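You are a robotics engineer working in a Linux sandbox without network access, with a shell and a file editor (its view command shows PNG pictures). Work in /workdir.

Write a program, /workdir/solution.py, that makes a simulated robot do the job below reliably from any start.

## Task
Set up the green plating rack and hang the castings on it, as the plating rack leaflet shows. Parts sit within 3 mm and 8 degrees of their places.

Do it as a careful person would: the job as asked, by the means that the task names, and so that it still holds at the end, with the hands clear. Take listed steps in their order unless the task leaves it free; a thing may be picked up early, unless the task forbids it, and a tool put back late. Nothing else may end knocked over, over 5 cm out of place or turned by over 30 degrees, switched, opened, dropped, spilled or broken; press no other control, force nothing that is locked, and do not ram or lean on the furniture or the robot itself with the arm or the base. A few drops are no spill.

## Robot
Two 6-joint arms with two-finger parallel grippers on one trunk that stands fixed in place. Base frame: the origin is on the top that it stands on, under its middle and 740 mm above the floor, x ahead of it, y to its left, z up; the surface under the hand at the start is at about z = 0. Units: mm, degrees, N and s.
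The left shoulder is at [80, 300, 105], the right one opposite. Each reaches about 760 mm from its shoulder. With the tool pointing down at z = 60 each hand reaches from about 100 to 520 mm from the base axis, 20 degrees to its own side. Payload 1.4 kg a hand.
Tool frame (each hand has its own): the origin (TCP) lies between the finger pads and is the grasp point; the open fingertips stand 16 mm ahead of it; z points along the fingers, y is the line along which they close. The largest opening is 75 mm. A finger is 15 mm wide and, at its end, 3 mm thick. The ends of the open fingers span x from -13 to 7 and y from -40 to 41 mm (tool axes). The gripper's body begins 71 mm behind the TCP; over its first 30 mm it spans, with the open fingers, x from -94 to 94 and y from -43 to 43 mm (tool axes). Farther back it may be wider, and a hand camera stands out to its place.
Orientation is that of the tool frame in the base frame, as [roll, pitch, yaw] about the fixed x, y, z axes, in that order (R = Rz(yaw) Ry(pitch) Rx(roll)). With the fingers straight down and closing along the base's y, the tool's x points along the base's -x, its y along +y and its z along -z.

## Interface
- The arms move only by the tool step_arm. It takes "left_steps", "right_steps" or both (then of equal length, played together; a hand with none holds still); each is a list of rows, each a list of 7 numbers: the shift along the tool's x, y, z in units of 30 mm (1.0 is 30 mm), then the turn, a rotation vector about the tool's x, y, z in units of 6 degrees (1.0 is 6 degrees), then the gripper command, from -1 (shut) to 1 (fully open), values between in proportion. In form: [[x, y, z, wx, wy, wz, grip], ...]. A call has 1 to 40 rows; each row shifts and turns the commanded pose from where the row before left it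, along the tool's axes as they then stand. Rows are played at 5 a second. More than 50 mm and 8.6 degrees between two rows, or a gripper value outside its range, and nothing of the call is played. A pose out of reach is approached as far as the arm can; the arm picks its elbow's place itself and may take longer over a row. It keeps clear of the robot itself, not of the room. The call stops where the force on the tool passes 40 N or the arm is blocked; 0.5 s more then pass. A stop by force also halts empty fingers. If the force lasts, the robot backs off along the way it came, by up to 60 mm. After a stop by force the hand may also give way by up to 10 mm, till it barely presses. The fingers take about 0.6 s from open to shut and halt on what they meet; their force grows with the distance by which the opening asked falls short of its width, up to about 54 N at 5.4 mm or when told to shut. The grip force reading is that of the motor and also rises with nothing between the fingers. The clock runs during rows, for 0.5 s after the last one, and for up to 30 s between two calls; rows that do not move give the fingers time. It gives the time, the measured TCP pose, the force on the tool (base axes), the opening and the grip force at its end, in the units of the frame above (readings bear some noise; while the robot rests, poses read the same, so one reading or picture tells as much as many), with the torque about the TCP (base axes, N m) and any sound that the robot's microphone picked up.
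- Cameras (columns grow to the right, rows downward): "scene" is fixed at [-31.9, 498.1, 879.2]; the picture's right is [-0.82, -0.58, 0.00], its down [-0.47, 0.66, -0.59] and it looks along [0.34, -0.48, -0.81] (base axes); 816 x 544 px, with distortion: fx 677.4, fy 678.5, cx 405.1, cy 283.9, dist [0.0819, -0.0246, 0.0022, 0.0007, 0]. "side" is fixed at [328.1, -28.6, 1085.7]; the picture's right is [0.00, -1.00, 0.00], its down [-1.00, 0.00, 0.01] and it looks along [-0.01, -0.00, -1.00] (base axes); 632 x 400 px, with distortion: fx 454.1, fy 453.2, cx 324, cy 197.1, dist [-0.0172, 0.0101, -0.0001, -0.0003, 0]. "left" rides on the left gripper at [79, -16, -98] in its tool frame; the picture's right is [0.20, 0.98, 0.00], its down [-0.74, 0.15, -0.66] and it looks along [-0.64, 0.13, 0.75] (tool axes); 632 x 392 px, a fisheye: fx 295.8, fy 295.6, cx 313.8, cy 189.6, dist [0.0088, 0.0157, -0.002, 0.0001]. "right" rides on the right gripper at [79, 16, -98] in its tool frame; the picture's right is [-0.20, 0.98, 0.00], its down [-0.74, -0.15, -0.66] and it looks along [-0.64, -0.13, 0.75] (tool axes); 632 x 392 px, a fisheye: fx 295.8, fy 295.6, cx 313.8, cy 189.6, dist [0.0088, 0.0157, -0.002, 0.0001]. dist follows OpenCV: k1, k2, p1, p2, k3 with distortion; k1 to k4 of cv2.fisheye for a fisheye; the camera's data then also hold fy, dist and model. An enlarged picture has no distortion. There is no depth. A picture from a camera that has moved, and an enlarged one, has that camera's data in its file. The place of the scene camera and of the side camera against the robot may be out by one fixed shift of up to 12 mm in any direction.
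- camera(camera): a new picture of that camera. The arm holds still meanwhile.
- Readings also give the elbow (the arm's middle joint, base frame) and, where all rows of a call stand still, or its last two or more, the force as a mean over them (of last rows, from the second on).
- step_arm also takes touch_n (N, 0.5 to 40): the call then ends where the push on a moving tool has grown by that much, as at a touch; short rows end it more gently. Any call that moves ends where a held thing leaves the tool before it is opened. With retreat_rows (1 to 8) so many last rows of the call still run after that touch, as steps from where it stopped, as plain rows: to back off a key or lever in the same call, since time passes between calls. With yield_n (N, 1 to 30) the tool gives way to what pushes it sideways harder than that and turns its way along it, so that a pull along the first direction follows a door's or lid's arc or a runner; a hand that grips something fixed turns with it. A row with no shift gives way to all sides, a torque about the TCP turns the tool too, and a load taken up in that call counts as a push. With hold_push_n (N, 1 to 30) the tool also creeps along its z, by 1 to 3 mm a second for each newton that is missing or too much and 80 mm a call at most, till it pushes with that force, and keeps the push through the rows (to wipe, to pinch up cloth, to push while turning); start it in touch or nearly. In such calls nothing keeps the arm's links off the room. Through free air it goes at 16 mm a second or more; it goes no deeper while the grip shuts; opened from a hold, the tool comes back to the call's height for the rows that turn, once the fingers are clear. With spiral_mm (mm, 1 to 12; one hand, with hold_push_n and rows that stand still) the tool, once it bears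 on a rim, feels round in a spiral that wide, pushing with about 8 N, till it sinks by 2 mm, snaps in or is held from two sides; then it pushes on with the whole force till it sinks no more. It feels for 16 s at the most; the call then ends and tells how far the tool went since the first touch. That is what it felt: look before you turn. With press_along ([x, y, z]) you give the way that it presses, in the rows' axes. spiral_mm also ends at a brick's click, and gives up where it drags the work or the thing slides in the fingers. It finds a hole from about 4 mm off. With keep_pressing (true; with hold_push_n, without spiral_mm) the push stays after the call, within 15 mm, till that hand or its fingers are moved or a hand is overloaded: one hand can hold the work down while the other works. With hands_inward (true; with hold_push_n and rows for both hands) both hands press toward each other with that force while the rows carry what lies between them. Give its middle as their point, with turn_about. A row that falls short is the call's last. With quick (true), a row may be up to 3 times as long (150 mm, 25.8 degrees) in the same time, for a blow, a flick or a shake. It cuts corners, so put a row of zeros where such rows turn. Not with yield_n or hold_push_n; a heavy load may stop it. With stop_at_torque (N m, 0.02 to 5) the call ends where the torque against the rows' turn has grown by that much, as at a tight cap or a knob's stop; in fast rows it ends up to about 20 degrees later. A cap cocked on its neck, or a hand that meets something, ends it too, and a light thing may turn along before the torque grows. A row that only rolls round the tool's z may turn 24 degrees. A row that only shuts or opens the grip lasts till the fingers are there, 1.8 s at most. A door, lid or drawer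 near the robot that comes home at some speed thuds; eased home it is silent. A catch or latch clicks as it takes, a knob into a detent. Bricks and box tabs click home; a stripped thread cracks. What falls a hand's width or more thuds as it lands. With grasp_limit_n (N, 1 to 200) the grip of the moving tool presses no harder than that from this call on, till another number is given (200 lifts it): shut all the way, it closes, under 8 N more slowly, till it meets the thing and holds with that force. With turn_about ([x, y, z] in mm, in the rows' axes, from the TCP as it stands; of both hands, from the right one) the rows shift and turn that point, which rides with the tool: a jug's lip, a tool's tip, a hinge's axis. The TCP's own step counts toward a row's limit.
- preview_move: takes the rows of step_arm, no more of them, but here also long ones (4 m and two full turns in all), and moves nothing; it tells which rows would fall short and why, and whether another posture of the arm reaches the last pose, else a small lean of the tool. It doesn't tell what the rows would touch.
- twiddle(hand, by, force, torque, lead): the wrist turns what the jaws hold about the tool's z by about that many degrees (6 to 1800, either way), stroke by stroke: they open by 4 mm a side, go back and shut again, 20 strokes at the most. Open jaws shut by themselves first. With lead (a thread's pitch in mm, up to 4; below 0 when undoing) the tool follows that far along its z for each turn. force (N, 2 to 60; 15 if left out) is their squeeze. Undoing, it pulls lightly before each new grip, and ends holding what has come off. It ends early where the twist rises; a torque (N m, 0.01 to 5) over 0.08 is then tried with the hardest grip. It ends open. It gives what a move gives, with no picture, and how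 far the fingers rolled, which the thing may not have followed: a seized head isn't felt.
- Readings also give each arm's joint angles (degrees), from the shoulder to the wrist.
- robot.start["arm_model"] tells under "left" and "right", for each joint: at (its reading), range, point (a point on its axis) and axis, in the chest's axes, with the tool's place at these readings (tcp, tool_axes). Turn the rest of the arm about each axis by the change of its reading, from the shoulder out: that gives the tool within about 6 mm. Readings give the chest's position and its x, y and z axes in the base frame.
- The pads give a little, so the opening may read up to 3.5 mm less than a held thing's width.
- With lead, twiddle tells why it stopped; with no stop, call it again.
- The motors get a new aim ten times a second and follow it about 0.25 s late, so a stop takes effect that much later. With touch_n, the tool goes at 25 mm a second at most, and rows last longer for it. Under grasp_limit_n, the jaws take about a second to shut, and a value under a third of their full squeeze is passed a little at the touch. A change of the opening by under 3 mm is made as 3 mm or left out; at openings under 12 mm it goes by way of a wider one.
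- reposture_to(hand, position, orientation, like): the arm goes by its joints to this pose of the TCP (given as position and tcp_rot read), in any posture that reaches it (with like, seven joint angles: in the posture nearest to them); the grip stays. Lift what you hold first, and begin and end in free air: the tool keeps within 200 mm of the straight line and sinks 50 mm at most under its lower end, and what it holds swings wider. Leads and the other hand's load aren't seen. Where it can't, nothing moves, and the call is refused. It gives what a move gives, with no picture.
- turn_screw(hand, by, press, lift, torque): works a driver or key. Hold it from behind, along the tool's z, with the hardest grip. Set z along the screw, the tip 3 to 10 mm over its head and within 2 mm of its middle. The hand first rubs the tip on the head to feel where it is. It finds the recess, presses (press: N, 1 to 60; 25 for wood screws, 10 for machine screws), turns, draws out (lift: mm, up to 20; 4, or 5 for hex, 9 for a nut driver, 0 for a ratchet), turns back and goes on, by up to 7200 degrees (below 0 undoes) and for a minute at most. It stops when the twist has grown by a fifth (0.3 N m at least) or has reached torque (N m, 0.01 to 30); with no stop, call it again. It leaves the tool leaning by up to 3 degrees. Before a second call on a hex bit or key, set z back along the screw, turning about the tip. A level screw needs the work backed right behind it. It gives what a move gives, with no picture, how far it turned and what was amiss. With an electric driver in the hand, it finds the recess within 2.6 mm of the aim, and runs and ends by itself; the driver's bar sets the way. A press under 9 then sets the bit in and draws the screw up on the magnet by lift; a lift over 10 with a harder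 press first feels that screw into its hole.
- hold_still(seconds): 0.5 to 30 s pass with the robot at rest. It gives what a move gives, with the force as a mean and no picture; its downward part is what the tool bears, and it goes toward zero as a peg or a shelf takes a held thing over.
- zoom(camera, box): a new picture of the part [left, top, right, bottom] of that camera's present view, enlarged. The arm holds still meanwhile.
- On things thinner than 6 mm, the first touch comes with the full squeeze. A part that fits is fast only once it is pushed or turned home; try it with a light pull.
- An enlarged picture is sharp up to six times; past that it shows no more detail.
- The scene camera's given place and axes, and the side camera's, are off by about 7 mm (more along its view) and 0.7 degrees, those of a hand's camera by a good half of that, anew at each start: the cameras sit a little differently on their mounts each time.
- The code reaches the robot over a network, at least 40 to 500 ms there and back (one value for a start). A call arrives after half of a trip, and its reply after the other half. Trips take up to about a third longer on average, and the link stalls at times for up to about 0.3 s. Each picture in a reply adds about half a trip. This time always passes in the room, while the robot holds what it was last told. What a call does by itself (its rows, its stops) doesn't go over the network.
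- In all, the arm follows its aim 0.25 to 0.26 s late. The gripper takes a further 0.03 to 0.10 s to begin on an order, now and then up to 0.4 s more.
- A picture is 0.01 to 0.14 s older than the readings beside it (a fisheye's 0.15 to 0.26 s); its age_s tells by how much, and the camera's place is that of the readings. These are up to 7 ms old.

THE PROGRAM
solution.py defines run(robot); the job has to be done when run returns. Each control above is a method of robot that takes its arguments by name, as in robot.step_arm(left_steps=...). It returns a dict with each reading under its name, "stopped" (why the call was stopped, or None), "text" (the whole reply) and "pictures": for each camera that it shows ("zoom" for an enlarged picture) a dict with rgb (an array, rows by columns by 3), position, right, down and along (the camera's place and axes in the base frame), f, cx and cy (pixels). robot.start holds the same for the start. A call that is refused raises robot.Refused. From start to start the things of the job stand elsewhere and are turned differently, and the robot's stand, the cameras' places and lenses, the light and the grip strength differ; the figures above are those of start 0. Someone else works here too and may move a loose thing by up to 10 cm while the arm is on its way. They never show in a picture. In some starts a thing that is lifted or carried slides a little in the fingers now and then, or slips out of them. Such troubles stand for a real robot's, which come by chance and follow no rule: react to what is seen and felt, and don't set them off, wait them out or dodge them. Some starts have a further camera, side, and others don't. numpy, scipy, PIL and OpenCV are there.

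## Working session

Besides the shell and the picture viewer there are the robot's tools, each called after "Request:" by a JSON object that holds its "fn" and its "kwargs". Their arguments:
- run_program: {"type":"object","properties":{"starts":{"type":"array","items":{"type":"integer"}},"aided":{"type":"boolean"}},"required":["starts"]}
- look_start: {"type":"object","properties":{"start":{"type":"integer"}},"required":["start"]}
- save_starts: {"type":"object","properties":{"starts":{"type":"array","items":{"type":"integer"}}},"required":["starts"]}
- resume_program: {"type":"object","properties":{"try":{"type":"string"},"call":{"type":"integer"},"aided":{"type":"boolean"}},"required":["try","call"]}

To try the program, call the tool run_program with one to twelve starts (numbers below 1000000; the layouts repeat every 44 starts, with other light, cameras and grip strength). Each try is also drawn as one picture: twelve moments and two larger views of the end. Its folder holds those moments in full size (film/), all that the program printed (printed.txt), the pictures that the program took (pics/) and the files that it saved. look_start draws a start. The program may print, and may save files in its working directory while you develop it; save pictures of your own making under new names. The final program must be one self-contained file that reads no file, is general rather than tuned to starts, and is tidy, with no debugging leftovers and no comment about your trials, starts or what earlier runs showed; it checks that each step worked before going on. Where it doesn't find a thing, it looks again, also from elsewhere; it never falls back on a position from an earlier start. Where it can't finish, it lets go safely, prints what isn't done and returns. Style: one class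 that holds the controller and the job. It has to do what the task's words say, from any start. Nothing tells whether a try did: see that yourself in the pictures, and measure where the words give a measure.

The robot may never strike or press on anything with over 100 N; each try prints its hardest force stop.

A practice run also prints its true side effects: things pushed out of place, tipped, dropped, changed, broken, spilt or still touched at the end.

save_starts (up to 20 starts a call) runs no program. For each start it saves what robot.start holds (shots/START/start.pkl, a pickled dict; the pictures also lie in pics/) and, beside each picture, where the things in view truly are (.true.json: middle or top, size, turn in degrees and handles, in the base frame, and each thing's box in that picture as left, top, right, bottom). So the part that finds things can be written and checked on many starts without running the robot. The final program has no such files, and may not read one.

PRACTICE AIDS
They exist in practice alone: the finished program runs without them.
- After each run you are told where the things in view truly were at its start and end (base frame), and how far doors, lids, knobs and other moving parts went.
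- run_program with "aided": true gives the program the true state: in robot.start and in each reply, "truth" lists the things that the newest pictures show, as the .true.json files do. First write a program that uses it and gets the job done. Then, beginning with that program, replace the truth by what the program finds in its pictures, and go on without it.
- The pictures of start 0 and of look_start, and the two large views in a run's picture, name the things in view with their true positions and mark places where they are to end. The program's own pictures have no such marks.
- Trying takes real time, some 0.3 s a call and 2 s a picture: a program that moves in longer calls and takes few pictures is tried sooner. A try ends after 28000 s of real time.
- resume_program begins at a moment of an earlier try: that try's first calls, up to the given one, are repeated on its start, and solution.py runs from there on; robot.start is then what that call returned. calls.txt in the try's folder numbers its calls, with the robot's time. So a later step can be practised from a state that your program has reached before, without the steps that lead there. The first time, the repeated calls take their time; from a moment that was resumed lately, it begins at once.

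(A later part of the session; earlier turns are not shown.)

```bash
cd /workdir && cat src/p2.py
```

```text
# ---------------------------------------------------------------- fitting shapes to pictures
# A view is a picture without distortion: rgb, f, centre, the camera's pose, and a mask of what the robot hides.

EDGE_STRENGTH = {'green': .03, 'copper': .035, 'gold': .035, 'silver': .014, 'pale': .02, 'dark': .03}
# Pixels by which blur and glare may fatten or thin a whole outline.  On a finger's wedge that would hide a shift.
BLEED = {**dict.fromkeys(EDGE_STRENGTH, 1.), 'dark': .02}
GOOD_SCORE = {'green': .5, 'copper': .42, 'gold': .45, 'silver': .42}


def pixels(view, local):
    return local[..., :2] / np.maximum(local[..., 2:], 1) * view.f + view.centre


def project(view, points):
    return pixels(view, apply(inv(view.pose), points))


def ground(view, pixel, height):
    """Where the ray through a pixel is at that height."""
    ray = view.pose[:3, :3] @ np.r_[pixel - view.centre, view.f]
    return view.pose[:3, 3] + ray * (height - view.pose[2, 3]) / min(ray[2], -1e-3)


def sample(image, at, outside=0):
    return cv2.remap(image, at.astype(np.float32), None, cv2.INTER_LINEAR, borderValue=outside)


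def clipped(hull, level):
    """The part of a hull in which `level`, given at its corners, is positive."""
    keep = level > 0
    if keep.all() or not keep.any():
        return hull[keep]
    shares = level[keep] / (level[keep] - level[~keep, None])
    crossings = hull[keep] + (hull[~keep, None] - hull[keep]) * shares[..., None]
    return np.unique(np.vstack([hull[keep], *crossings]), axis=0)


def paint(view, hulls, pose=np.eye(4), mask=None, before=None):
    """Marks the pixels that these hulls cover, optionally only with what is nearer than the point `before`."""
    mask = np.zeros(view.rgb.shape[:2], np.uint8) if mask is None else mask
    limit = np.array([0, 0, 1e5]) if before is None else apply(inv(view.pose), before)
    for hull in apply(inv(view.pose) @ pose, hulls):
        hull = clipped(hull, hull[:, 2] - 15)
        hull = clipped(hull, (limit - hull) @ limit)
        if len(hull):
            corners = (8 * pixels(view, hull)).round().astype(np.int32)
            cv2.fillConvexPoly(mask, cv2.convexHull(corners), 1, cv2.LINE_8, 3)
    return mask


def grown(mask, by):
    return cv2.dilate(mask, np.ones((2 * int(by) + 1,) * 2, np.uint8))


def tint(view, colour):
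    """A picture that is the brighter the more a pixel has of this colour."""
    if colour not in view.cache:
        red, green, blue = cv2.split(cv2.GaussianBlur(view.rgb.astype(np.float32), (0, 0), .9))
        if colour == 'green':
            value = (green - np.maximum(red, blue)) / (green + 30)
        elif colour in ('copper', 'gold'):
            value = (red - blue) / (red + blue + 25)
        elif colour == 'silver':
            value = np.log(red + green + blue + 90) + 2 * (blue - red) / (red + blue + 100)
        else:
            value = np.log(red + green + blue + 90) * (-1 if colour == 'dark' else 1)
        view.cache[colour] = value
    return view.cache[colour]


def colour_response(view, colour, at, normals):
    """How well the picture shows, at each pixel in `at`, an edge of that colour with that row's normal (1: just)."""
    if ('slope', colour) not in view.cache:
        value = tint(view, colour) / (-8 * EDGE_STRENGTH[colour])
        view.cache['slope', colour] = np.dstack([cv2.Sobel(value, -1, 1, 0), cv2.Sobel(value, -1, 0, 1)])
    slope = sample(view.cache['slope', colour], at)
    nx, ny = normals.astype(np.float32).T[:, :, None]
    across, along = slope[..., 0] * nx + slope[..., 1] * ny, slope[..., 1] * nx - slope[..., 0] * ny
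    return (abs(across) if colour == 'silver' else across) - .8 * abs(along)


def edge_response(view, shape, points, at, normals):
    """The same for the edges at these points of a shape."""
    response, bare = colour_response(view, shape.colour, at, normals), points[:, 0] < shape.coloured_from
    if bare.any():
        response[bare] = colour_response(view, 'silver', at[bare], normals[bare])
    return response


def outline(view, shape, pose, hidden):
    """The visible points of a shape's outline: in its own frame, as pixels, with their outward normals."""
    to_camera = inv(view.pose) @ pose
    edges = np.vstack([shape.edges, shape.edges])
    rays = unit(edges[:, :3] - inv(to_camera)[:3, 3])
    normals = unit(np.cross(edges[:, 3:6], rays)) * np.repeat([[1], [-1]], len(shape.edges), 0)
    keep = np.ones(len(edges), bool)
    for limit in (edges[:, 6:9], edges[:, 9:12]):
        glancing = shape.sheen * (edges[:, 12] > .4) * ((rays * limit).sum(1) > 0) * (abs(limit[:, 0]) < .5)
        keep &= (normals * limit).sum(1) >= glancing
    points = (edges[:, :3] + normals * edges[:, 12:])[keep]
    normals = unit(normals[keep] @ to_camera[:2, :3].T)
    local = apply(to_camera, points)
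    at = pixels(view, local)
    keep = np.nonzero((local[:, 2] > 20) & (at > 5).all(1) & (at < np.subtract(hidden.shape[::-1], 6)).all(1))[0]
    covered = paint(view, shape.hulls, pose, hidden.copy())
    for step in (1.7, 3.5):
        probe = (at[keep] + step * normals[keep]).round().astype(int)
        keep = keep[covered[probe[:, 1], probe[:, 0]] == 0]
    return points[keep], at[keep], normals[keep]


def outline_length(view, shape, pose):
    """How many points a shape's outline would have if nothing hid it and the picture had no border."""
    roomy = Bag(f=view.f, pose=view.pose, centre=view.centre + 800 - project(view, pose[:3, 3]))
    return max(1, len(outline(roomy, shape, pose, np.zeros((1600, 1600), np.uint8))[0]))


def sensitivity(view, pose, points, normals):
    """How far each point's pixel moves along its normal for a small motion of the shape."""
    to_camera = inv(view.pose) @ pose
    local = apply(to_camera, points)
    rows = np.c_[normals, -(normals * local[:, :2]).sum(1) / local[:, 2]] * view.f / local[:, 2:] @ to_camera[:3, :3]
    return np.c_[rows, np.radians(np.cross(points, rows))]


def slide(view, shape, pose, cov, hidden):
    """Moves a pose, within what its covariance allows, by the shift in the picture that suits its outline best."""
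    points, at, normals = outline(view, shape, pose, hidden)
    if len(points) < 12:
        return 0., pose
    moves = sensitivity(view, pose, np.tile(points.mean(0), (2, 1)), np.eye(2))
    blur = moves @ cov @ moves.T + np.eye(2)
    reach = np.minimum(np.ceil(1.5 * np.sqrt(np.diag(blur))), 45)
    shifts = 2 * np.mgrid[-reach[0]:reach[0] + 1, -reach[1]:reach[1] + 1].transpose(1, 2, 0)
    some = slice(None, None, 1 + len(at) // 160)
    motions = cov @ moves.T @ inv(blur) @ shifts.reshape(-1, 2).T
    moved = np.dstack([sensitivity(view, pose, points[some], np.tile(axis, (len(at[some]), 1))).astype(np.float32)
                       @ motions.astype(np.float32) for axis in np.eye(2)])
    response = edge_response(view, shape, points[some], at[some, None].astype(np.float32) + moved, normals[some])
    score = cv2.GaussianBlur(np.clip(response, 0, 1.5).mean(0).reshape(shifts.shape[:2]), (0, 0), .8)
    score = score * np.exp(-.03 * (shifts @ inv(blur) * shifts).sum(-1))
    return score.max(), pose @ frame(*motions[:, score.argmax()])


def nearest_edges(view, shape, points, at, normals, reach):
    """For each outline pixel, how far along its normal the likeliest edge lies, and whether there is one."""
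    steps = np.arange(-reach - 1., reach + 2)
    response = edge_response(view, shape, points, at[:, None] + steps[:, None] * normals[:, None], normals)
    before, here, after = response[:, :-2], response[:, 1:-1], response[:, 2:]
    merit = ((here >= before) & (here > after) & (here > 1)) * np.sqrt(abs(here)) * np.exp(-(steps[1:-1] / reach) ** 2)
    best = np.arange(len(at)), merit.argmax(1)
    bend = np.minimum(before[best] - 2 * here[best] + after[best], -1e-6)
    return steps[1:-1][best[1]] + np.clip((before[best] - after[best]) / (2 * bend), -.5, .5), merit[best] > 0


def fit(view, shape, guess, cov, hidden, reaches=(12, 9, 7, 5, 4, 3), start=None):
    """Fits a shape's pose to a view.  The score is the share of its visible outline that lies on an edge."""
    pose = slide(view, shape, guess, cov, hidden)[1] if start is None else start
    prior = information = inv(cov)
    for reach in reaches:
        points, at, normals = outline(view, shape, pose, hidden)
        count = len(points)
        if count < 12:
            return Bag(pose=guess, cov=cov, score=0., count=count)
        offsets, found = nearest_edges(view, shape, points, at, normals, reach)
        points, normals, targets = points[found], normals[found], (at + offsets[:, None] * normals)[found]
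        for _ in range(3):
            misses = ((targets - project(view, apply(pose, points))) * normals).sum(1)
            weights = (3 / reach) ** 2 / (1 + (4 * misses / reach) ** 2) / 2
            rows = sensitivity(view, pose, points, normals)
            telling = (rows - weights @ rows / (weights.sum() + BLEED[shape.colour] ** -2)).T * weights
            information = telling @ rows + prior
            pull = telling @ misses - prior @ twist(inv(guess) @ pose)
            pose = pose @ frame(*np.linalg.solve(information, pull))
    return Bag(pose=pose, cov=inv(information), score=(abs(misses) < 1.5).sum() / count, count=count)


def best_fit(view, shape, guesses, sigmas, hidden):
    """The best fit from several guesses, each uncertain by `sigmas` in upright axes."""
    starts = []
    for guess in guesses:
        cov = spread(sigmas, inv(guess) @ frame(*guess[:3, 3]))
        starts.append((*slide(view, shape, guess, cov, hidden), guess, cov))
    starts.sort(key=lambda start: -start[0])
    fits = [fit(view, shape, guess, cov, hidden, start=pose) for _, pose, guess, cov in starts[:4]]
    return max(fits, key=lambda found: found.score * found.count / (found.count + 30))


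def likeliest(fits, colour, margin=.12):
    """The first of these fits unless it lacks that margin and a later one is clearly better; None if none is good."""
    best = Bag(score=-1.)
    for found in fits:
        if found.score > best.score + .12 or found.score > GOOD_SCORE[colour] > best.score:
            best = found
        if best.score > GOOD_SCORE[colour] + margin:
            break
    return best if best.score > GOOD_SCORE[colour] else None


def support(view, shape, pose, hidden):
    """How strongly the picture shows a shape's outline just where it is."""
    points, at, normals = outline(view, shape, pose, hidden)
    if len(at) < 8:
        return 0.
    near = at[:, None] + np.arange(-1.5, 1.6)[:, None] * normals[:, None]
    return np.clip(edge_response(view, shape, points, near, normals).max(1), 0, 2).mean()


def stands_out(view, shape, pose, hidden):
    """Whether a shape has more of its colour than what is around it.  A silver outline alone also fits a hole."""
    body = paint(view, shape.hulls, pose)
    inside, around = (tint(view, shape.colour)[mask > hidden] for mask in (body, grown(body, 7) - grown(body, 2)))
    return min(len(inside), len(around)) > 10 and np.percentile(inside, 70) - np.percentile(around, 70) > .05


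def changes(view, before):
    """The pixels that differ from an earlier view by more than a shadow; their `marks` are the same four points."""
    new, warp = tint(view, 'pale'), cv2.getPerspectiveTransform(before.marks, view.marks)
    old = cv2.warpPerspective(tint(before, 'pale'), warp, new.shape[::-1], borderMode=cv2.BORDER_REPLICATE)
    shift = cv2.phaseCorrelate(*(image - cv2.blur(image, (9, 9)) for image in (old, new)))[0]
    change = new - ndimage.shift(old, np.clip(shift[::-1], -2, 2), order=1, mode='nearest')
    return (change > .08) | (change < -.3)


def filled(view, shape, pose, hidden, pixel_mask):
    """How much more of a mask lies within a shape's outline than around it."""
    body = paint(view, shape.hulls, pose)
    inside, around = (pixel_mask[mask > hidden] for mask in (body, grown(body, 7) - grown(body, 2)))
    return (inside.sum() + 30) / (len(inside) + 60) - around.sum() / (len(around) + 60)


def bar_ends_show(view, pose, hidden):
    """Whether the green goes as far as a bar's ends and no farther.  Its outline also fits one prong along."""
    body = grown(paint(view, SHAPES['bar'].hulls, pose), 4)
    for middle in (-136, -92, 92, 136):
        within = abs(middle) < 100
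        at = project(view, apply(pose, np.mgrid[0:1, middle - 13:middle + 14:2, -6:7:6].reshape(3, -1).T))[None]
        green = sample(tint(view, 'green'), at)[sample(hidden if within else hidden | body, at, 1) == 0]
        if len(green) > 11 and (np.percentile(green, 75 if within else 50) > .1) != within:
            return False
    return True


def prong_tips_show(view, pose, hidden):
    """From -1 to 1: whether the prongs' tips are grey where they stand in front of a bar's green face."""
    if apply(inv(pose), view.pose[:3, 3])[0] > -25:
        return 0.
    face = paint(view, [CORNERS * [0, 114, 8] - [3, 0, 0]], pose)
    tips = paint(view, [CORNERS * [0, 1.5, 1.7] + [-25, y, -6.2] for y in PRONGS], pose) > hidden
    return np.sign(.08 - tint(view, 'green')[tips & (face > 0)]).sum() / (tips.sum() + 10)


def by_prong_tips(view, pose, hidden):
    """A bar's pose, shifted or turned end for end if its prongs' tips show clearly better so."""
    poses = [pose] + [pose @ frame(y=shift, rx=turn) for shift in np.arange(-24, 25, 1.5) for turn in (0, 180)]
    shown = np.array([prong_tips_show(view, other, hidden) for other in poses])
    return poses[shown.argmax()] if shown.max() > max(.2, shown[0] + .6) else pose


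def tumbled_bar(view, pose, hidden):
    """The fit for a bar that lies about here, on whichever face or edge; None unless it is beyond doubt."""
    guesses = [frame(z=4) @ pose @ frame(rz=turn) @ frame(ry=roll) for turn in (0, 180) for roll in range(0, 360, 20)]
    fits = [best_fit(view, CLOSE_UPS['bar'], [guess], [6, 6, 4, 6, 6, 2], hidden) for guess in guesses]
    fits = [found for found in fits if found.score > .85 and found.count > 100]
    for found in fits:
        found.pose = by_prong_tips(view, found.pose, hidden)
        found.merit = found.score * found.count ** .3 * (2 + prong_tips_show(view, found.pose, hidden))
    return max(fits, key=lambda found: found.merit, default=None)


def rack_guesses(view, unseen=0.):
    """Level poses at which the rack's frame covers the most green; what the robot hides counts as `unseen`."""
    blur = 4 * view.f / max(250, norm(view.pose[:3, 3] - [350, 0, 100]))
    green = cv2.resize((tint(view, 'green') > .12).astype(np.uint8), None, fx=.5, fy=.5)
    green = cv2.morphologyEx(green, cv2.MORPH_TOPHAT, np.ones((2 * int(2.5 * blur) + 1,) * 2, np.uint8))
    nearness = np.exp(-np.square(cv2.distanceTransform(1 - green, cv2.DIST_L2, 3) / blur))
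    nearness = np.pad(np.maximum(nearness, unseen * cv2.resize(view.hidden, green.shape[::-1])), 1)
    places = np.mgrid[150:600:9., -500:500:9., 0:1].reshape(3, -1).T
    to_camera, guesses = inv(view.pose), []
    for yaw in range(0, 360, 6):
        points = apply(to_camera @ frame(rz=yaw), SHAPES['frame'].balls[::7, :3])
        at = pixels(view, points + (places @ to_camera[:3, :3].T)[:, None]) / 2 + 1.5
        at = np.clip(at, 0, np.subtract(nearness.shape[::-1], 1)).astype(int)
        score = nearness[at[..., 1], at[..., 0]].mean(1)
        guesses.append((score.max(), frame(*places[score.argmax()], rz=yaw)))
    return [pose for _, pose in sorted(guesses, key=lambda guess: -guess[0])[:4]]


def tray_guesses(view, hidden, allowed):
    """Level poses on these cells of the map at which the tray covers a light square, if possible with gold on it."""
    at = project(view, MAP_CELLS + [0, 0, 12])
    seen = sample(hidden, at, 1) == 0
    if not (seen & allowed).any():
        return []
    light = sample(tint(view, 'pale'), at)
    light = np.clip(light - np.percentile(light[seen & (norm(MAP_CELLS, axis=-1) < 700)], 35), 0, .3)
    cells = np.mgrid[-33:34, -33:34, 0:1][..., 0].transpose(1, 2, 0) * MAP_CELL

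    def mean(image, area, unseen=0.):
        total, weight = cv2.split(cv2.filter2D(np.float32(np.dstack([image * seen, seen])), -1, area / area.sum()))
        return (total + .15 * unseen) / (weight + .15)

    scores = []
    for yaw in range(0, 90, 5):
        x, y, _ = apply(frame(rz=-yaw), cells).transpose(2, 0, 1)
        steps = [mean(light, (abs(out - 64) < 12) & (abs(along) < 76))
                 - mean(light, (abs(out - 92) < 12) & (abs(along) < 76), .05)
                 for out, along in ((x, y), (-x, y), (y, x), (-y, x))]
        scores.append(np.sum(steps, 0) + np.min(steps, 0))
    gold = mean(sample(tint(view, 'gold'), at) > .2, norm(cells, axis=-1) < 66)
    best = (np.max(scores, 0) + np.minimum(10 * gold, .2)) * allowed
    peaks = np.argwhere((best == ndimage.maximum_filter(best, 25)) & (best > .2))
    return [frame(*MAP_CELLS[cell], rz=5 * np.argmax(scores, 0)[cell])
            for cell in sorted(map(tuple, peaks), key=lambda cell: -best[cell])[:3]]


def table_and_clutter(view):
    """The pixels that show the bare table, something light or coloured on it, and plain surfaces of another colour."""
    tints = np.dstack([tint(view, 'pale'), 4 * tint(view, 'copper'), tint(view, 'green')])
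    smooth = cv2.GaussianBlur(tints, (0, 0), 1.)
    slope = np.sqrt((cv2.Sobel(smooth, -1, 1, 0) ** 2 + cv2.Sobel(smooth, -1, 0, 1) ** 2).sum(-1)) / 8
    near = (paint(view, [CORNERS * [180, 380, 0] + [270, 0, 0]]) > 0) & (view.hidden == 0)
    calm = (slope < max(.011, 1.8 * np.median(slope[near]))) & (view.hidden == 0)
    off = smooth - np.median(smooth[near & calm], 0)
    light, colour = off[..., 0], norm(off[..., 1:], axis=-1)
    labels, count = ndimage.label(ndimage.binary_opening(calm & (colour < .13) & (abs(light) < .42), np.ones((5, 5))))
    typical = np.bincount(labels[(light > -.15) & (colour < .06)], minlength=count + 1)
    table = (typical > 80) & (typical > .25 * np.bincount(labels.ravel()))
    bare = ndimage.binary_dilation(table[labels] & (labels > 0), iterations=2)
    return bare, ~bare & ((light > -.1) | (colour > .1) & (light > -.35)), calm & (colour > .1)


def blobs(view, mask, height):
    """The patches of a mask as they would lie at that height: middle, heading, length, width and mean colour."""
    count, labels, stats, _ = cv2.connectedComponentsWithStats(
        cv2.morphologyEx(mask.astype(np.uint8), cv2.MORPH_CLOSE, np.ones((3, 3), np.uint8)))
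    for label in range(1, count):
        if stats[label, cv2.CC_STAT_AREA] < 20:
            continue
        rows, columns = np.nonzero(labels == label)
        rays = np.c_[np.c_[columns, rows] - view.centre, np.full(len(rows), view.f)] @ view.pose[:3, :3].T
        if (unit(rays)[:, 2] > -.3).any():
            continue
        spots = view.pose[:2, 3] + rays[:, :2] * (height - view.pose[2, 3]) / rays[:, 2:]
        middle, sides, angle = cv2.minAreaRect(spots.astype(np.float32))
        yield Bag(middle=np.r_[middle, height], heading=angle + 90 * (sides[1] > sides[0]), length=max(sides),
                  width=min(sides), rgb=view.rgb[rows, columns].mean(0))
```

```bash
cd /workdir && cat src/p3.py
```

```text
# ---------------------------------------------------------------- the job's parts, seats and grasps

def seats():
    """The leaflet's steps in order: each part's kind, its pose in the rack's frame and the bar that it hangs on.

    A large hoop beside a pocket is let go off the middle of its prong, which leaves room for the outer finger.
    """
    def seat(kind, pose, base=None):
        outer = (kind == 'large hoop') * np.fix(pose[1, 3] / PRONGS[-1])
        aim = pose @ frame(0, -4 * outer, 1.2 * abs(outer))
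        return Bag(kind=kind, pose=pose, aim=aim, base=base, thing=None, attempts=0)

    bars = [seat('bar', frame(x, 0, top - POCKET_DEPTH + 9)) for x, top in POCKETS]
    castings = [seat(kind, bar.pose @ frame(-13.5, y, -7 - np.sqrt((radius - WALL) ** 2 - 2.5 ** 2)), bar)
                for (kind, radius), bar in zip(RADIUS.items(), bars[::-1])
                for y in np.take(PRONGS, [3, 0, 2, 1] if kind == 'large hoop' else [3, 2, 1, 0])]
    return bars + castings + [seat('hook', frame(POST_X, y, POST_TOP + 6.9)) for y in (POST_Y, -POST_Y)]


def resting(kind):
    """The ways in which a part lies on a level top, the usual one first."""
    if kind in RADIUS:
        return [frame(z=RADIUS[kind]), frame(z=3.5, ry=90)]
    if kind == 'hook':
        return [frame(z=6.5, rx=96), frame(z=6.5, rx=-96)]
    return [frame(z=9), frame(z=3, ry=90), frame(z=9.3, ry=-150)]


def propped(pose):
    """The poses that a part may have instead of this one if it lies on the edge of something."""
    return [frame(*pose[:3, 3] + 3 * UP, 28 * np.cos(way), 28 * np.sin(way)) @ frame(*-pose[:3, 3]) @ pose
            for way in np.arange(8) * np.pi / 4]


def toppled_casting(view, kind, pose, hidden, rival):
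    """The fit for a casting that lies where it seemed to stand, or the reverse; None unless it beats that score."""
    (upright, flat), shape = resting(kind), SHAPES[kind]
    around = [frame(*pose[:2, 3], rz=yaw) @ frame(x=RADIUS[kind] - 2) for yaw in range(0, 360, 15)]
    guesses = [spot @ upright for spot in around] if abs(pose[2, 0]) > .7 else [spot @ flat for spot in around[::3]]
    found = best_fit(view, shape, guesses, [6, 6, 2.5, 1, 1, 8], hidden)
    is_clear = found.score > max(.8, rival) and found.count > .6 * outline_length(view, shape, found.pose)
    return found if is_clear else None


def grasp(at, tilt, pad_x, pad_z, width, cost, askew=np.eye(4)):
    """A tool pose in a part's frame: down on to `at`, tilted toward its x, with that spot of the pads on it.

    Fingers that come `askew` turn the part square with them as they close; `righting` is that turn in the tool's frame.
    """
    tool = frame(ry=180 - tilt) @ frame(-pad_x, 0, -pad_z)
    return Bag(pose=at @ askew @ tool, width=width, cost=cost, righting=inv(tool) @ askew @ tool)


def righted(way):
    return Bag(pose=way.pose @ inv(way.righting), width=way.width)


def released_at(kind, pose, way):
    """Where to let go of a part so that it comes to lie at `pose`.  A bar or hook held by its faces topples over."""
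    if kind == 'hook' and abs(way.pose[1, 1]) > .9:
        return frame(z=2.5) @ pose @ frame(rz=50 * np.sign(pose[2, 1]))
    if kind != 'bar' or way.width > 10 or abs(pose[2, 0]) < .9:
        return pose
    side = np.sign(way.pose[2, 2])
    return pose @ frame(3, 0, 9 * side, ry=55 * side) @ frame(-3, 0, -9 * side)


def grasps(kind):
    if kind in RADIUS:
        deep = {'ring': (.5, 11), 'medium hoop': (1, 12), 'large hoop': (0, 11.8)}[kind]
        ways = [(tilt, *deep) for tilt in (45, 39, 32, 54, 20, 5, -15)]
        ways += [(62, -2.3, 13.7), (70, -1.5, 14.2), (80, -.5, 14), (90, 1, 13.7)]
        return [grasp(np.eye(4), *way, 2 * RADIUS[kind], abs(way[0] - 43) / 10) for way in ways]
    if kind == 'bar':
        ways = [(60, 14), (60, 24), (60, 2), (55, -12), (45, 14), (45, 25), (45, 34), (30, 34), (35, 40), (25, 45),
                (15, 49)]
        from_above = [grasp(frame(0, end * along, max(1.5, tilt / 2 - 20), rz=-90 * end), tilt, 1, 12, 6,
                            abs(tilt - 14) / 15 + (60 - along) / 15) for along, tilt in ways for end in (1, -1)]
        return from_above + [grasp(frame(0, end * along, ry=-90) @ frame(rz=-90 * end), tilt, 1, 14, 18,
                                   abs(tilt - 10) / 15 + 3 - along / 20)
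                             for along in (56, 4) for tilt in (-12, 0, 15, 30) for end in (1, -1)]
    return [grasp(frame(rx=90 * face) @ frame(rz=90 * face * end), tilt, 1 + 1.5 * end, 13, 11.8, abs(tilt + 20) / 15)
            for tilt in (-20, -10, 0, 15) for face in (1, -1) for end in (1, -1)]


def shifting_grasps(kind):
    """Further grasps, which serve only to move a part out of a narrow place."""
    if kind in RADIUS:
        return ([grasp(frame(z=RADIUS[kind] - 2, rz=90), tilt, 1, 12.5, 7, 2) for tilt in (0, 30, -25)]
                + [grasp(frame(z=RADIUS[kind] - 4, rz=90), 0, 0, 11.5, 7, 16 + abs(lean) / 5,
                         frame(rz=turn) @ frame(rx=lean))
                   for turn in (0, -30, 30) for lean in (0, -18, 18) if turn or lean]
                + [grasp(np.eye(4), -32, .5, 11, 2 * RADIUS[kind], 3)])
    if kind == 'bar':
        by_pose = {(0, 0): [(0, 0), (0, -20), (30, 0), (30, -20), (55, -10), (95, -10), (-85, 25), (-105, 14),
                            (-105, 40)],
                   (180, 0): [(-4, 0), (-4, 25), (-56, 10), (48, 0)],
                   (180, 28): [(-4, 5), (48, 5), (-56, 25), (98, 5), (98, -20), (-100, 20)]}
        by_faces = [grasp(frame(ry=over) @ frame(0, -end * along, 1.5, rz=-90 * end), tilt, 1, 12, 6,
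                          1 + abs(along) / 20 + lean / 14, frame(rx=lean * end))
                    for (over, lean), ways in by_pose.items() for along, tilt in ways for end in (1, -1)]
        return by_faces + [grasp(frame(0, end * along, ry=-90) @ frame(rz=-90 * end), tilt, 1, 14, 18, abs(along) / 12)
                           for along, tilt in ((-52, -12), (-52, 25), (-100, 10), (100, 35)) for end in (1, -1)]
    spots = [(frame(), 11.8, 0)] + [(spot, 5.6, lean) for lean in (0, -25, 25) for spot in (
        frame(z=-18), frame(z=20), frame(3.8, 0, 35.2, ry=45), frame(13, 0, 39, ry=90), frame(26, 0, 22))]
    ways = [(spot @ frame(rz=lean) @ frame(rx=90 * face) @ frame(rz=90), width, lean)
            for spot, width, lean in spots for face in (1, -1)]
    ways += [(frame(26, 0, 21, rz=lean) @ frame(ry=90), 5.6, lean) for lean in (0, -20, 20)]
    return [grasp(at @ frame(rz=turn), tilt, 1 + tilt / 15, 14, width,
                  1 + abs(tilt) / 30 + 3 * (width < 6) + abs(lean) / 12)
            for at, width, lean in ways for tilt in (0, -30, 35) for turn in (0, 180)]


def likenesses(kind):
    """The turns that leave a part as it is."""
    if kind not in RADIUS:
        return np.eye(4)[None]
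    return np.array([frame(rz=flip) @ frame(rx=roll) for flip in (0, 180) for roll in range(0, 360, 9)])


PARTS = ['bar', *RADIUS, 'hook']
GRASPS = {kind: grasps(kind) for kind in PARTS}
TURNING_GRASPS = [grasp(frame(z=2, rz=way), tilt, 1.5, 12, 11.8, abs(tilt - 45) / 15)
                  for tilt in (45, 35, 60) for way in (0, 90, -90, 180)]
SHIFTING_GRASPS = {kind: GRASPS[kind] + shifting_grasps(kind) for kind in PARTS}
LIKENESSES = {kind: likenesses(kind) for kind in PARTS}
TRAY_SLOTS = [(kind, frame(x, y, 5 + RADIUS[kind])) for kind, y in (('medium hoop', -3.8), ('large hoop', 52.2))
              for x in (-60, -20, 20, 60)]

SPARE_OPENING = {False: 14., True: 10.}  # on the table and at the rack
BACK_OFF = 28.
ATTEMPTS = 12
FAILED_MEASURES = (ArithmeticError, IndexError, ValueError, cv2.error)  # from a picture with nothing to measure
TIGHT = 20.  # the cost of a reach that leaves no margin
THREADING = {'ring': 9.5, 'medium hoop': 11., 'large hoop': 11.}  # how high a casting is held to pass the prong's lip
RUBBING = [(2.5, 0), (0, 2.5), (-2.5, 0), (0, -2.5), (2.4, 2.4), (-2.4, 2.4), (-2.4, -2.4), (2.4, -2.4), (0, 0)]
SEAT_PLAY = {'bar': [2., 1., .5], 'hook': [3., 3., 6.], **dict.fromkeys(RADIUS, [1., 1., 6.])}  # likely turns
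PARKED = np.array([0., -25, 110, 80, 0, 0])
MAST = np.array([[np.interp(z, [90, 570, 760], [0, -168, -120]), 0, z, 48 if z < 60 else 32]
                 for z in range(0, 760, 30)])
FEET = np.array([[60, side * y, z, 50] for side in (1, -1) for y, z in ((235, 30), (365, 30), (300, 60), (300, 130))])
# An arm's errors: joint offsets, sag and play, then the tool's pose and the foot's place.
ARM_SIGMAS = np.r_[[2.] * 6, [.15] * 6, [.12] * 6, [1.5] * 3, [.4] * 3, [3.] * 3]
ARM_GUESS = np.r_[[0.] * 12, [-.14, -.04, -.04, -.12, -.14, -.18], [0.] * 9]
# A joint's lag: its friction, the friction's growth with load, its sag under the arm's weight and under a bar's;
# then the drift of the command.
LAG_GUESS = np.r_[.38, .17, .45, .54, .63, .58, 0, .12, .07, .28, .33, 0, 0, -.026, -.028, -.04, -.06, 0,
                  0, .03, .047, .35, .48, .45, 0, 0, 0]
LAG_SIGMAS = np.r_[[.13] * 6, 0, .02, .03, .08, .1, 0, [.03] * 6, 0, .012, .015, .1, .1, .1, [.3] * 3]
WEIGHT = {'bar': 1., 'hook': .17, **dict.fromkeys(RADIUS, .05)}
LEAST_STEP = np.array([.12, .35, .25, .15, .15, .15])  # friction lets no joint move by less
REACH = np.array([7., 7, 6, 4, 4, 2.5])  # mm for a degree of each joint
# Ways out of a narrow place: a shift in the base's axes, and one back along the fingers.
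ESCAPES = [(0, 0, 45, 0), (0, 0, 100, 0), (0, 0, 0, 50), (0, 0, 0, 110), (-70, 0, 30, 0), (0, 70, 5, 0), (0, -70, 5, 0)]
HOME_GROUND = CORNERS[::2, :2] * [400, 385] + [140, 0]  # what the arms cover at the start
MAP_LOW, MAP_HIGH, MAP_CELL = np.array([-40, -800]), np.array([800, 800]), 4
MAP_CELLS = np.mgrid[MAP_LOW[0]:MAP_HIGH[0]:MAP_CELL, MAP_LOW[1]:MAP_HIGH[1]:MAP_CELL, 0:1][..., 0].transpose(1, 2, 0)


def map_cells(points):
    cells = np.clip((points[:, :2] - MAP_LOW) / MAP_CELL + .5, 0, np.subtract(MAP_CELLS.shape[:2], 1))
    return tuple(cells.astype(int).T)


def cheapest(options):
    return min(options, key=lambda option: option.cost, default=None)


class Setback(Exception):
    """A step did not work out; the job looks again and goes on."""


class PlatingRackJob:
    """Controls both arms, and fills the rack's seats in the leaflet's order."""

    def __init__(self, robot):
        self.robot = robot
        self.lenses = dict(robot.start['pictures'])
        self.fixed = {name: self.given_pose(lens) for name, lens in self.lenses.items() if name in ('scene', 'side')}
        size = len(ARM_GUESS)
        self.arms = [self.new_arm('left', 1, slice(0, size)), self.new_arm('right', -1, slice(size, 2 * size))]
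        self.read(robot.start)
        self.errors = np.r_[ARM_GUESS, ARM_GUESS, 0, 0, 0]  # those of both arms, then the rack's x, y and heading
        self.errors_cov = np.diag(np.square(np.r_[ARM_SIGMAS, ARM_SIGMAS, 15, 15, 2]))
        self.seats = seats()
        self.rack = Bag(kind='frame', pose=np.eye(4), seat=None)
        self.things = []
        self.tries = []
        self.empty_places = []
        self.set_aside = []
        self.busy = None
        self.in_doubt = True
        self.searched_all = False
        self.overviews = []
        self.backdrops = {}
        self.clutter_depth = np.full((MAP_HIGH - MAP_LOW) // MAP_CELL, -200., np.float32)
        self.clutter_tall = np.zeros(self.clutter_depth.shape, bool)
        self.open_table = np.zeros(self.clutter_depth.shape, bool)
        self.plain = np.zeros(self.clutter_depth.shape, bool)
        self.walls = ConvexHull(HOME_GROUND).equations
        self.arm_room = 30.
        self.daring = 0.  # how much of its margins a hand may use up to get at a part in a narrow place

    @staticmethod
    def given_pose(lens):
        pose = frame(*lens['position'])
        pose[:3, :3] = Rotation.from_matrix(np.array([lens['right'], lens['down'], lens['along']]).T).as_matrix()
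        return pose

    def new_arm(self, name, side, part):
        start = self.robot.start
        tool = frame(*start[name + '_position'])
        tool[:3, :3] = Rotation.from_euler('xyz', start[name + '_tcp_rot'], degrees=True).as_matrix()
        q = angles_for(side, tool)
        return Bag(name=name, side=side, part=part, q=q, aim=q.copy(), play=np.zeros(6), grip=75., opening=75.,
                   mount=inv(tool) @ self.given_pose(self.lenses[name]), mount_cov=spread([2.2, 2.2, 4.5, .2, .2, .3]),
                   trim=np.eye(4), lag=LAG_GUESS, lag_cov=np.diag(np.square(LAG_SIGMAS)), told=None,
                   held=None, hold=None, first_hold=None, width=0., in_step=False, way_out=[], came_by=[],
                   body_room=12., bumps=[])

    # ------------------------------------------------------------ moving an arm

    def read(self, reply):
        for arm in self.arms:
            arm.told = [float(angle) for angle in reply[arm.name + '_joint angles']]
            q = (np.delete(arm.told, 2) - [0, 0, 0, 0, 90, 0]) * [-arm.side, 1, 1, 1, -arm.side, -arm.side]
            frames = chain(arm.side, q)
            rows = jacobian(frames, frames[-1, :3, 3])[:3]
            q += rows.T @ np.linalg.solve(rows @ rows.T + np.eye(3), reply[arm.name + '_position'] - frames[-1, :3, 3])
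            arm.play = np.clip(arm.play + np.where(abs(q - arm.q) > .08, q - arm.q, 0) / .18, -1, 1)
            arm.q, arm.opening = q, reply[arm.name + '_gripper_width']

    def tool_pose(self, arm, q=None, errors=None):
        """Where the tool truly is, now or at the joint readings q."""
        q, play = (arm.q, arm.play) if q is None else (q, 0)
        own = (self.errors if errors is None else errors)[arm.part]
        true = q + own[:6] + own[6:12] * gravity(chain(arm.side, q)) + own[12:18] * play
        return frame(*own[24:]) @ chain(arm.side, true)[-1] @ frame(*own[18:24]) @ arm.trim

    def solve(self, arm, pose):
        """The joint readings at which the tool truly has this pose."""
        q = ideal = angles_for(arm.side, pose)
        for _ in range(3):
            if leeway(q) > -10:
                q = q + ideal - angles_for(arm.side, self.tool_pose(arm, q))
        return q

    @staticmethod
    def lag_terms(arm, q, way):
        """What each joint's lag depends on, and the covariance of what that leaves open."""
        frames = chain(arm.side, q)
        load, drift = gravity(frames), np.linalg.pinv(jacobian(frames, frames[-1, :3, 3]))[:, :3]
        burden = np.zeros(6)
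        if arm.held:
            burden = WEIGHT[arm.held.kind] * jacobian(frames, (frames[-1] @ arm.hold)[:3, 3])[2]
        return (np.hstack([np.diag(way), np.diag(way * abs(load)), np.diag(load), np.diag(burden), drift]),
                .5 ** 2 * drift @ drift.T + np.diag(np.square([.04, .08, .08, .14, .13, .14])))

    def lag(self, arm, q, way):
        """How far each joint comes to rest behind its command."""
        return self.lag_terms(arm, q, way)[0] @ arm.lag

    def learn_lag(self, arm, way):
        arm.lag_cov[-3:, -3:] += .15 ** 2 * np.eye(3)
        terms, noise = self.lag_terms(arm, arm.q, way)
< truncated lines 267-275 >
...oses = [chain(arm.side, q)[-1] for q in [arm.aim] + aims]
        rows = [[*map(float, twist(inv(a) @ b) / [30, 30, 30, 6, 6, 6]), arm.grip / 37.5 - 1]
                for a, b in zip(poses, poses[1:])]
        for first in range(0, len(rows), 40):
            reply = self.robot.step_arm(**{arm.name + '_steps': rows[first:first + 40]}, **options)
            self.read(reply)
            arm.aim = aims[first:first + 40][-1]
            halted = reply['stopped'] or 'short' in reply['text']
            if halted and 'left the tool' not in reply['text'] or 'leant' in reply['text']:
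                arm.bumps.append(arm.q)
            if halted:
                arm.in_step, self.busy = False, None
                if 'other arm' in reply['text']:
                    self.arm_room = min(self.arm_room + 8, 54)
                if "robot's body" in reply['text']:
                    arm.body_room = min(arm.body_room + 6, 30)
                raise Setback(f"the {arm.name} arm stopped: {reply['stopped'] or 'a row fell short'}")

    def drive(self, arm, path, pace=30., free=True):
        """Moves smoothly through these joint readings, by up to `pace` mm a row, aiming ahead by the joints' lag."""
        self.get_in_step(arm)
        aims, lengths, q, play, slack = [arm.aim], [0.], arm.q, arm.play, self.errors[arm.part][12:18]
        for target in path:
            change = target - q - slack * play
            way = np.sign(change) * (abs(change) > .6 * LEAST_STEP)
            before, q, play = q, np.where(way, target - slack * way, q), np.where(way, way, play)
            taut = before + self.lag(arm, before, .7 * way)
            aims.append(np.where(way * (aims[-1] - taut) > 0, aims[-1], taut))
            aim, least = q + self.lag(arm, q, way), aims[-1] + np.clip(q - before, -.4, .4) * .7
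            aims.append(np.clip(np.where(way * (least - aim) > 0, least, aim), LOWEST, HIGHEST))
        for a, b in zip(aims, aims[1:]):
            poses = [chain(arm.side, q)[-1] for q in np.linspace(a, b, 7)]
            steps = np.array([twist(inv(c) @ d) for c, d in zip(poses, poses[1:])]) * [1, 1, 1, 5, 5, 5]
            lengths.append(lengths[-1] + 6 * norm(steps.reshape(-1, 3), axis=1).max() + 1e-6)
        times = np.linspace(0, 1, 4 + int(1.5 * lengths[-1] / pace))[1:]
        along = lengths[-1] * np.r_[times ** 2 * (3 - 2 * times), 1]
        self.play_rows(arm, list(np.array([np.interp(along, lengths, column) for column in np.transpose(aims)]).T))
        self.learn_lag(arm, free * way * (way * (arm.q - before) > .25))

    def glide(self, arm, poses, pace=8., free=True):
        """Moves the tool through these poses in straight lines."""
        here, path = self.tool_pose(arm), []
        for pose in poses:
            change = twist(inv(here) @ pose)
            shares = np.linspace(0, 1, 2 + int(max(norm(change[:3]) / 30, norm(change[3:]) / 6)))[1:]
            path += [self.solve(arm, here @ frame(*share * change)) for share in shares]
            here = pose
        if leeway(np.array(path)).min() < -1:
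            raise Setback(f'out of reach of the {arm.name} arm')
        self.drive(arm, path, pace, free)

    def settle(self, arm, target, about, tolerance, free=True):
        """Nudges the fewest joints until the tool is at `target`, within a tolerance given in the frame `about`."""
        rider, tolerance, misses = inv(target) @ about, np.array(tolerance, float), [np.inf] * 3
        for _ in range(6 if free else 3):
            here = self.tool_pose(arm) @ rider
            miss = twist(inv(here) @ about) / tolerance
            misses.append(norm(miss))
            if abs(miss).max() < 1 or misses[-1] > .9 * misses[-4 if free else -3]:
                return
            rows = np.kron(np.eye(2), here[:3, :3].T) @ jacobian(chain(arm.side, arm.q), here[:3, 3])
            rows /= tolerance[:, None]
            choices, noise = [(miss @ miss, np.zeros(6))], self.lag_terms(arm, arm.q, np.zeros(6))[1]
            for used in list(itertools.product((False, True), repeat=6))[1:]:
                step = np.linalg.lstsq(rows * used, miss, rcond=None)[0] * used
                step = np.sign(step) * np.maximum(abs(step), LEAST_STEP)
                scatter = np.sum(rows * used @ noise * rows * used)
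                choices.append((np.sum((miss - rows @ step) ** 2) + .6 * scatter, step))
            step = min(choices, key=lambda choice: choice[0])[1]
            if not step.any():
                return
            self.drive(arm, [arm.q + self.errors[arm.part][12:18] * arm.play + step], 5., free)

    def set_grip(self, arm, opening):
        self.get_in_step(arm)
        arm.grip = float(np.clip(opening, 0, 75))
        self.play_rows(arm, [arm.aim] * 3)

    def get_in_step(self, arm, afresh=False):
        """Gives the arm a command that is known exactly, since rows only count from the last one and drift."""
        if arm.in_step and not afresh:
            return
        aim, doubt = np.clip(arm.q, LOWEST + .5, HIGHEST - .5), 0.
        pose = chain(arm.side, aim)[-1]
        turned = Rotation.from_matrix(pose[:3, :3]).as_euler('xyz', degrees=True)
        try:
            self.read(self.robot.reposture_to(hand=arm.name, position=pose[:3, 3].tolist(),
                                              orientation=turned.tolist(), like=arm.told))
        except self.robot.Refused:
            if arm.in_step:
                return
            doubt = 6.
        arm.aim, arm.in_step, arm.lag = aim, True, np.r_[arm.lag[:-3], 0, 0, 0]
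        arm.lag_cov[-3:], arm.lag_cov[:, -3:] = 0, 0
        arm.lag_cov[-3:, -3:] = doubt ** 2 * np.eye(3)

    # ------------------------------------------------------------ keeping clear

    def body_balls(self, arm, q, tool, opening, first_link=10):
        hand = hand_balls(arm.side, round(opening))
        return np.vstack([np.c_[apply(tool, hand[:, :3]), hand[:, 3]], link_balls(chain(arm.side, q))[first_link:]])

    def other(self, arm):
        return self.arms[arm.side > 0]

    def robot_balls(self, arms):
        """Balls that cover the mast and, with the room that the robot keeps around them, these arms as they stand."""
        balls = np.vstack([np.zeros((0, 4))]
                          + [self.body_balls(arm, arm.q, self.tool_pose(arm), 75, 0) for arm in arms])
        balls[balls[:, 3] < 1, 3] = 20
        return np.vstack([MAST, balls[balls[:, 3] > 6] + [0, 0, 0, self.arm_room]])

    def body_gap(self, arm, q):
        """The distance from the open hand to its upper arm, to the feet of arms and mast, and to former stops."""
        frames = chain(arm.side, q)
        hand, own = self.body_balls(arm, q, frames[-1], 75, -5), np.vstack([link_balls(frames)[:10], MAST[:4], FEET])
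        return min([(cdist(hand[:, :3], own[:, :3]) - hand[:, 3:] - own[:, 3]).min()]
                   + [norm((q - bump) * REACH) / 2 - 10 for bump in arm.bumps])

    def clutter_gap(self, balls, cautious):
        """The distance to things that are not the job's.  They are taken to slope, or to be sheer if `cautious`."""
        depth, tall = self.clutter_depth[map_cells(balls)], self.clutter_tall[map_cells(balls)]
        above = np.where(tall, balls[:, 2] - 330 if cautious else (balls[:, 2] - 12 - 1.45 * depth) / 1.76, np.inf)
        return (np.maximum(-depth, np.minimum(above, balls[:, 2] - 22)) - balls[:, 3]).min()

    def gaps(self, balls, others, ignored=(), enough=10., cautious=False):
        """The distances from these balls to the table, the walls, the clutter, the balls `others` and each thing."""
        sides = (-balls[:, :2] @ self.walls[:, :2].T - self.walls[:, 2]).min(1, initial=1e3) - .6 * balls[:, 3]
        low, high = (balls[:, :3] - balls[:, 3:]).min(0), (balls[:, :3] + balls[:, 3:]).max(0)
        others = others[box_distance(others[:, :3] - (low + high) / 2, (high - low) / 2) < others[:, 3] + enough]
        gaps = [(balls[:, 2] - balls[:, 3]).min(), (sides - balls[:, 3]).min(),
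                *(self.clutter_gap(balls, sheer) for sheer in range(1 + cautious)),
                (cdist(balls[:, :3], others[:, :3]) - balls[:, 3:] - others[:, 3]).min(initial=enough)]
        for thing in self.things:
            shape = SHAPES[thing.kind]
            middle, size = apply(thing.pose, shape.middle), abs(thing.pose[:3, :3]) @ shape.half + 25
            near = (middle + size > low).all() and (middle - size < high).all() and all(thing is not x for x in ignored)
            gaps.append(gap_to(shape, thing.pose, balls, enough) if near else enough)
        return np.minimum(enough, gaps)

    def gap(self, *arguments, **options):
        return self.gaps(*arguments, **options).min()

    def gaps_at(self, arm, q, others, cautious):
        """The same for an arm and its load at the joint readings q, and its hand's distance to the robot's body."""
        tool = self.tool_pose(arm, q)
        balls = self.body_balls(arm, q, tool, max(arm.grip, arm.opening))
        if arm.held:
            load = SHAPES[arm.held.kind].balls
            balls = np.vstack([balls, np.c_[apply(tool @ arm.hold, load[:, :3]), load[:, 3]]])
        return np.r_[self.gaps(balls, others, [arm.held], 16., cautious),
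                     min(16., self.body_gap(arm, q) + 10 - arm.body_room)]

    def route(self, arm, goal, margin, cautious=False):
        """Joint readings that lead to the goal clear of everything, or None."""
        others = self.robot_balls([self.other(arm)])
        ends = [arm.q, goal]
        end_gaps = [self.gaps_at(arm, q, others, cautious) for q in ends]
        rng = np.random.default_rng(len(self.tries))
        nodes = ends + [q + [0, -lift, fold, 0, 0, 0] for q in ends for lift in (7, 15, 28) for fold in (-10, 0, 18)]
        nodes += [q + [swing, -lift, 0, 0, 0, 0] for q in ends for swing, lift in itertools.product((-6, 6), (3, 20))]
        nodes += [np.r_[q[0], PARKED[1:4] + [0, -raised, 0], q[4:] * roll] for q in ends for raised in (0, 25)
                  for roll in (0, 1)]
        nodes += [arm.q + (goal - arm.q) * share + rng.normal([0, -15, -5, 0, 0, 0], [12, 14, 18, 15, 12, 15])
                  for share in np.linspace(0, 1, 40)]
        nodes += [self.solve(arm, frame(*shift) @ self.tool_pose(arm, q) @ frame(z=-out))
                  for q in ends for *shift, out in ESCAPES]
        nodes += arm.came_by

        def has_room(q):
            needed = np.min([gaps - 2 + norm((q - end) * REACH) / 8 for gaps, end in zip(end_gaps, ends)], 0)
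            needed = np.minimum(needed, margin if cautious else np.minimum(2 + needed / 4, margin))
            return (self.gaps_at(arm, q, others, cautious) >= needed).all()

        spare = min(3, leeway(np.array(ends)).min() - .1)
        nodes = np.array(ends + [q for q in nodes[2:] if leeway(q) > spare and q[1] > PARKED[1] - 8 and has_room(q)])
        lengths = cdist(nodes * REACH, nodes * REACH) + 25
        cleared = set()

        def is_clear(a, b):
            if all(map(has_room, rng.permutation(np.linspace(nodes[a], nodes[b], 2 + int(lengths[a, b] / 18))[1:-1]))):
                cleared.add((a, b))
            else:
                lengths[a, b] = lengths[b, a] = np.inf
            return (a, b) in cleared

        for _ in range(250):
            following, path = dijkstra(lengths, indices=1, return_predecessors=True)[1], [0]
            if following[0] < 0:
                break
            while path[-1] != 1:
                path.append(following[path[-1]])
            if all(leg in cleared or is_clear(*leg) for leg in zip(path, path[1:])):
                return list(nodes[path[1:]])
        return None

    def travel(self, arm, goal, grip=None, insist=True):
        """Goes to these joint readings by a clear way; if it insists, the other arm has to swing out of that."""
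        if leeway(goal) < 0:
            raise Setback(f'out of reach of the {arm.name} arm')
        arm.grip = arm.grip if grip is None else float(grip)
        path = self.route(arm, goal, 13, True) or self.route(arm, goal, 9)
        if not path and insist:
            self.attempt(self.park, self.other(arm), -50 * arm.side, None, False)
            path = self.route(arm, goal, 9) or self.route(arm, goal, 1)
        if not path:
            raise Setback(f'no clear way for the {arm.name} arm')
        arm.came_by = [arm.q] + path
        self.drive(arm, path, 24. if arm.held else 36.)

    @staticmethod
    def idle_swing(arm, rack):
        toward = rack[:2, 3] - np.multiply(JOINTS[0][0][:2], [1, arm.side])
        return np.degrees(np.arctan2(toward[1], toward[0])) + 42 * arm.side

    def stand_by(self, arm, postures, others=None, insist=True):
        """Brings an arm to the first of these postures for which there is room."""
        others = self.robot_balls([self.other(arm)]) if others is None else others
        goal = max(postures, key=lambda q: self.gaps_at(arm, q, others, True).min())
        if abs(goal - arm.q).max() > 4:
            self.travel(arm, goal, insist=insist)

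    def park(self, arm, swing=None, others=None, insist=True):
        """Folds an arm up, facing as near to `swing` as there is room; by default away from the rack."""
        swing = self.idle_swing(arm, self.rack.pose) if swing is None else swing
        self.stand_by(arm, [PARKED + [swing + turn, 0, -raised, 0, 0, 0] for turn in sorted(range(-60, 61, 15), key=abs)
                            for raised in (0, 25)], others, insist)

    def uncover(self, place):
        """Parks the arms where they hide from the fixed cameras the fewest seats of a rack at that place."""
        rays = np.vstack([np.linspace(camera[:3, 3], apply(place, seat.pose[:3, 3]), 40)
                          for camera in self.fixed.values() for seat in self.seats])
        postures = [PARKED + [swing, 30 * lean, -40 * lean, 0, 0, 0] for swing in range(-105, 106, 15)
                    for lean in range(3)]

        def cost(arm, q):
            balls = self.body_balls(arm, q, self.tool_pose(arm, q), 0, 0)
            hidden = (cdist(rays, balls[:, :3]) < balls[:, 3] + 20).reshape(len(rays) // 40, -1).any(1)
            return hidden.sum() + abs(q[0] - self.idle_swing(arm, place)) / 40 + q[1] / 15

        for arm in self.arms:
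            self.attempt(self.stand_by, arm, sorted(postures, key=functools.partial(cost, arm)))

    def room_for(self, arm, tool):
        """The balls that the other arm has to keep clear of when this one goes to that pose."""
        return np.vstack([self.robot_balls([arm]),
                          self.body_balls(arm, self.solve(arm, tool), tool, 75) + [0, 0, 0, self.arm_room + 18]])

    def make_way(self, arm, tool):
        """Parks the other arm unless it is idle and well clear of where this one is going."""
        idle, others = self.other(arm), self.room_for(arm, tool)
        if self.busy is not arm or self.gaps_at(idle, idle.q, others, False).min() < 15:
            self.park(idle, others=others)
        self.busy = arm
```

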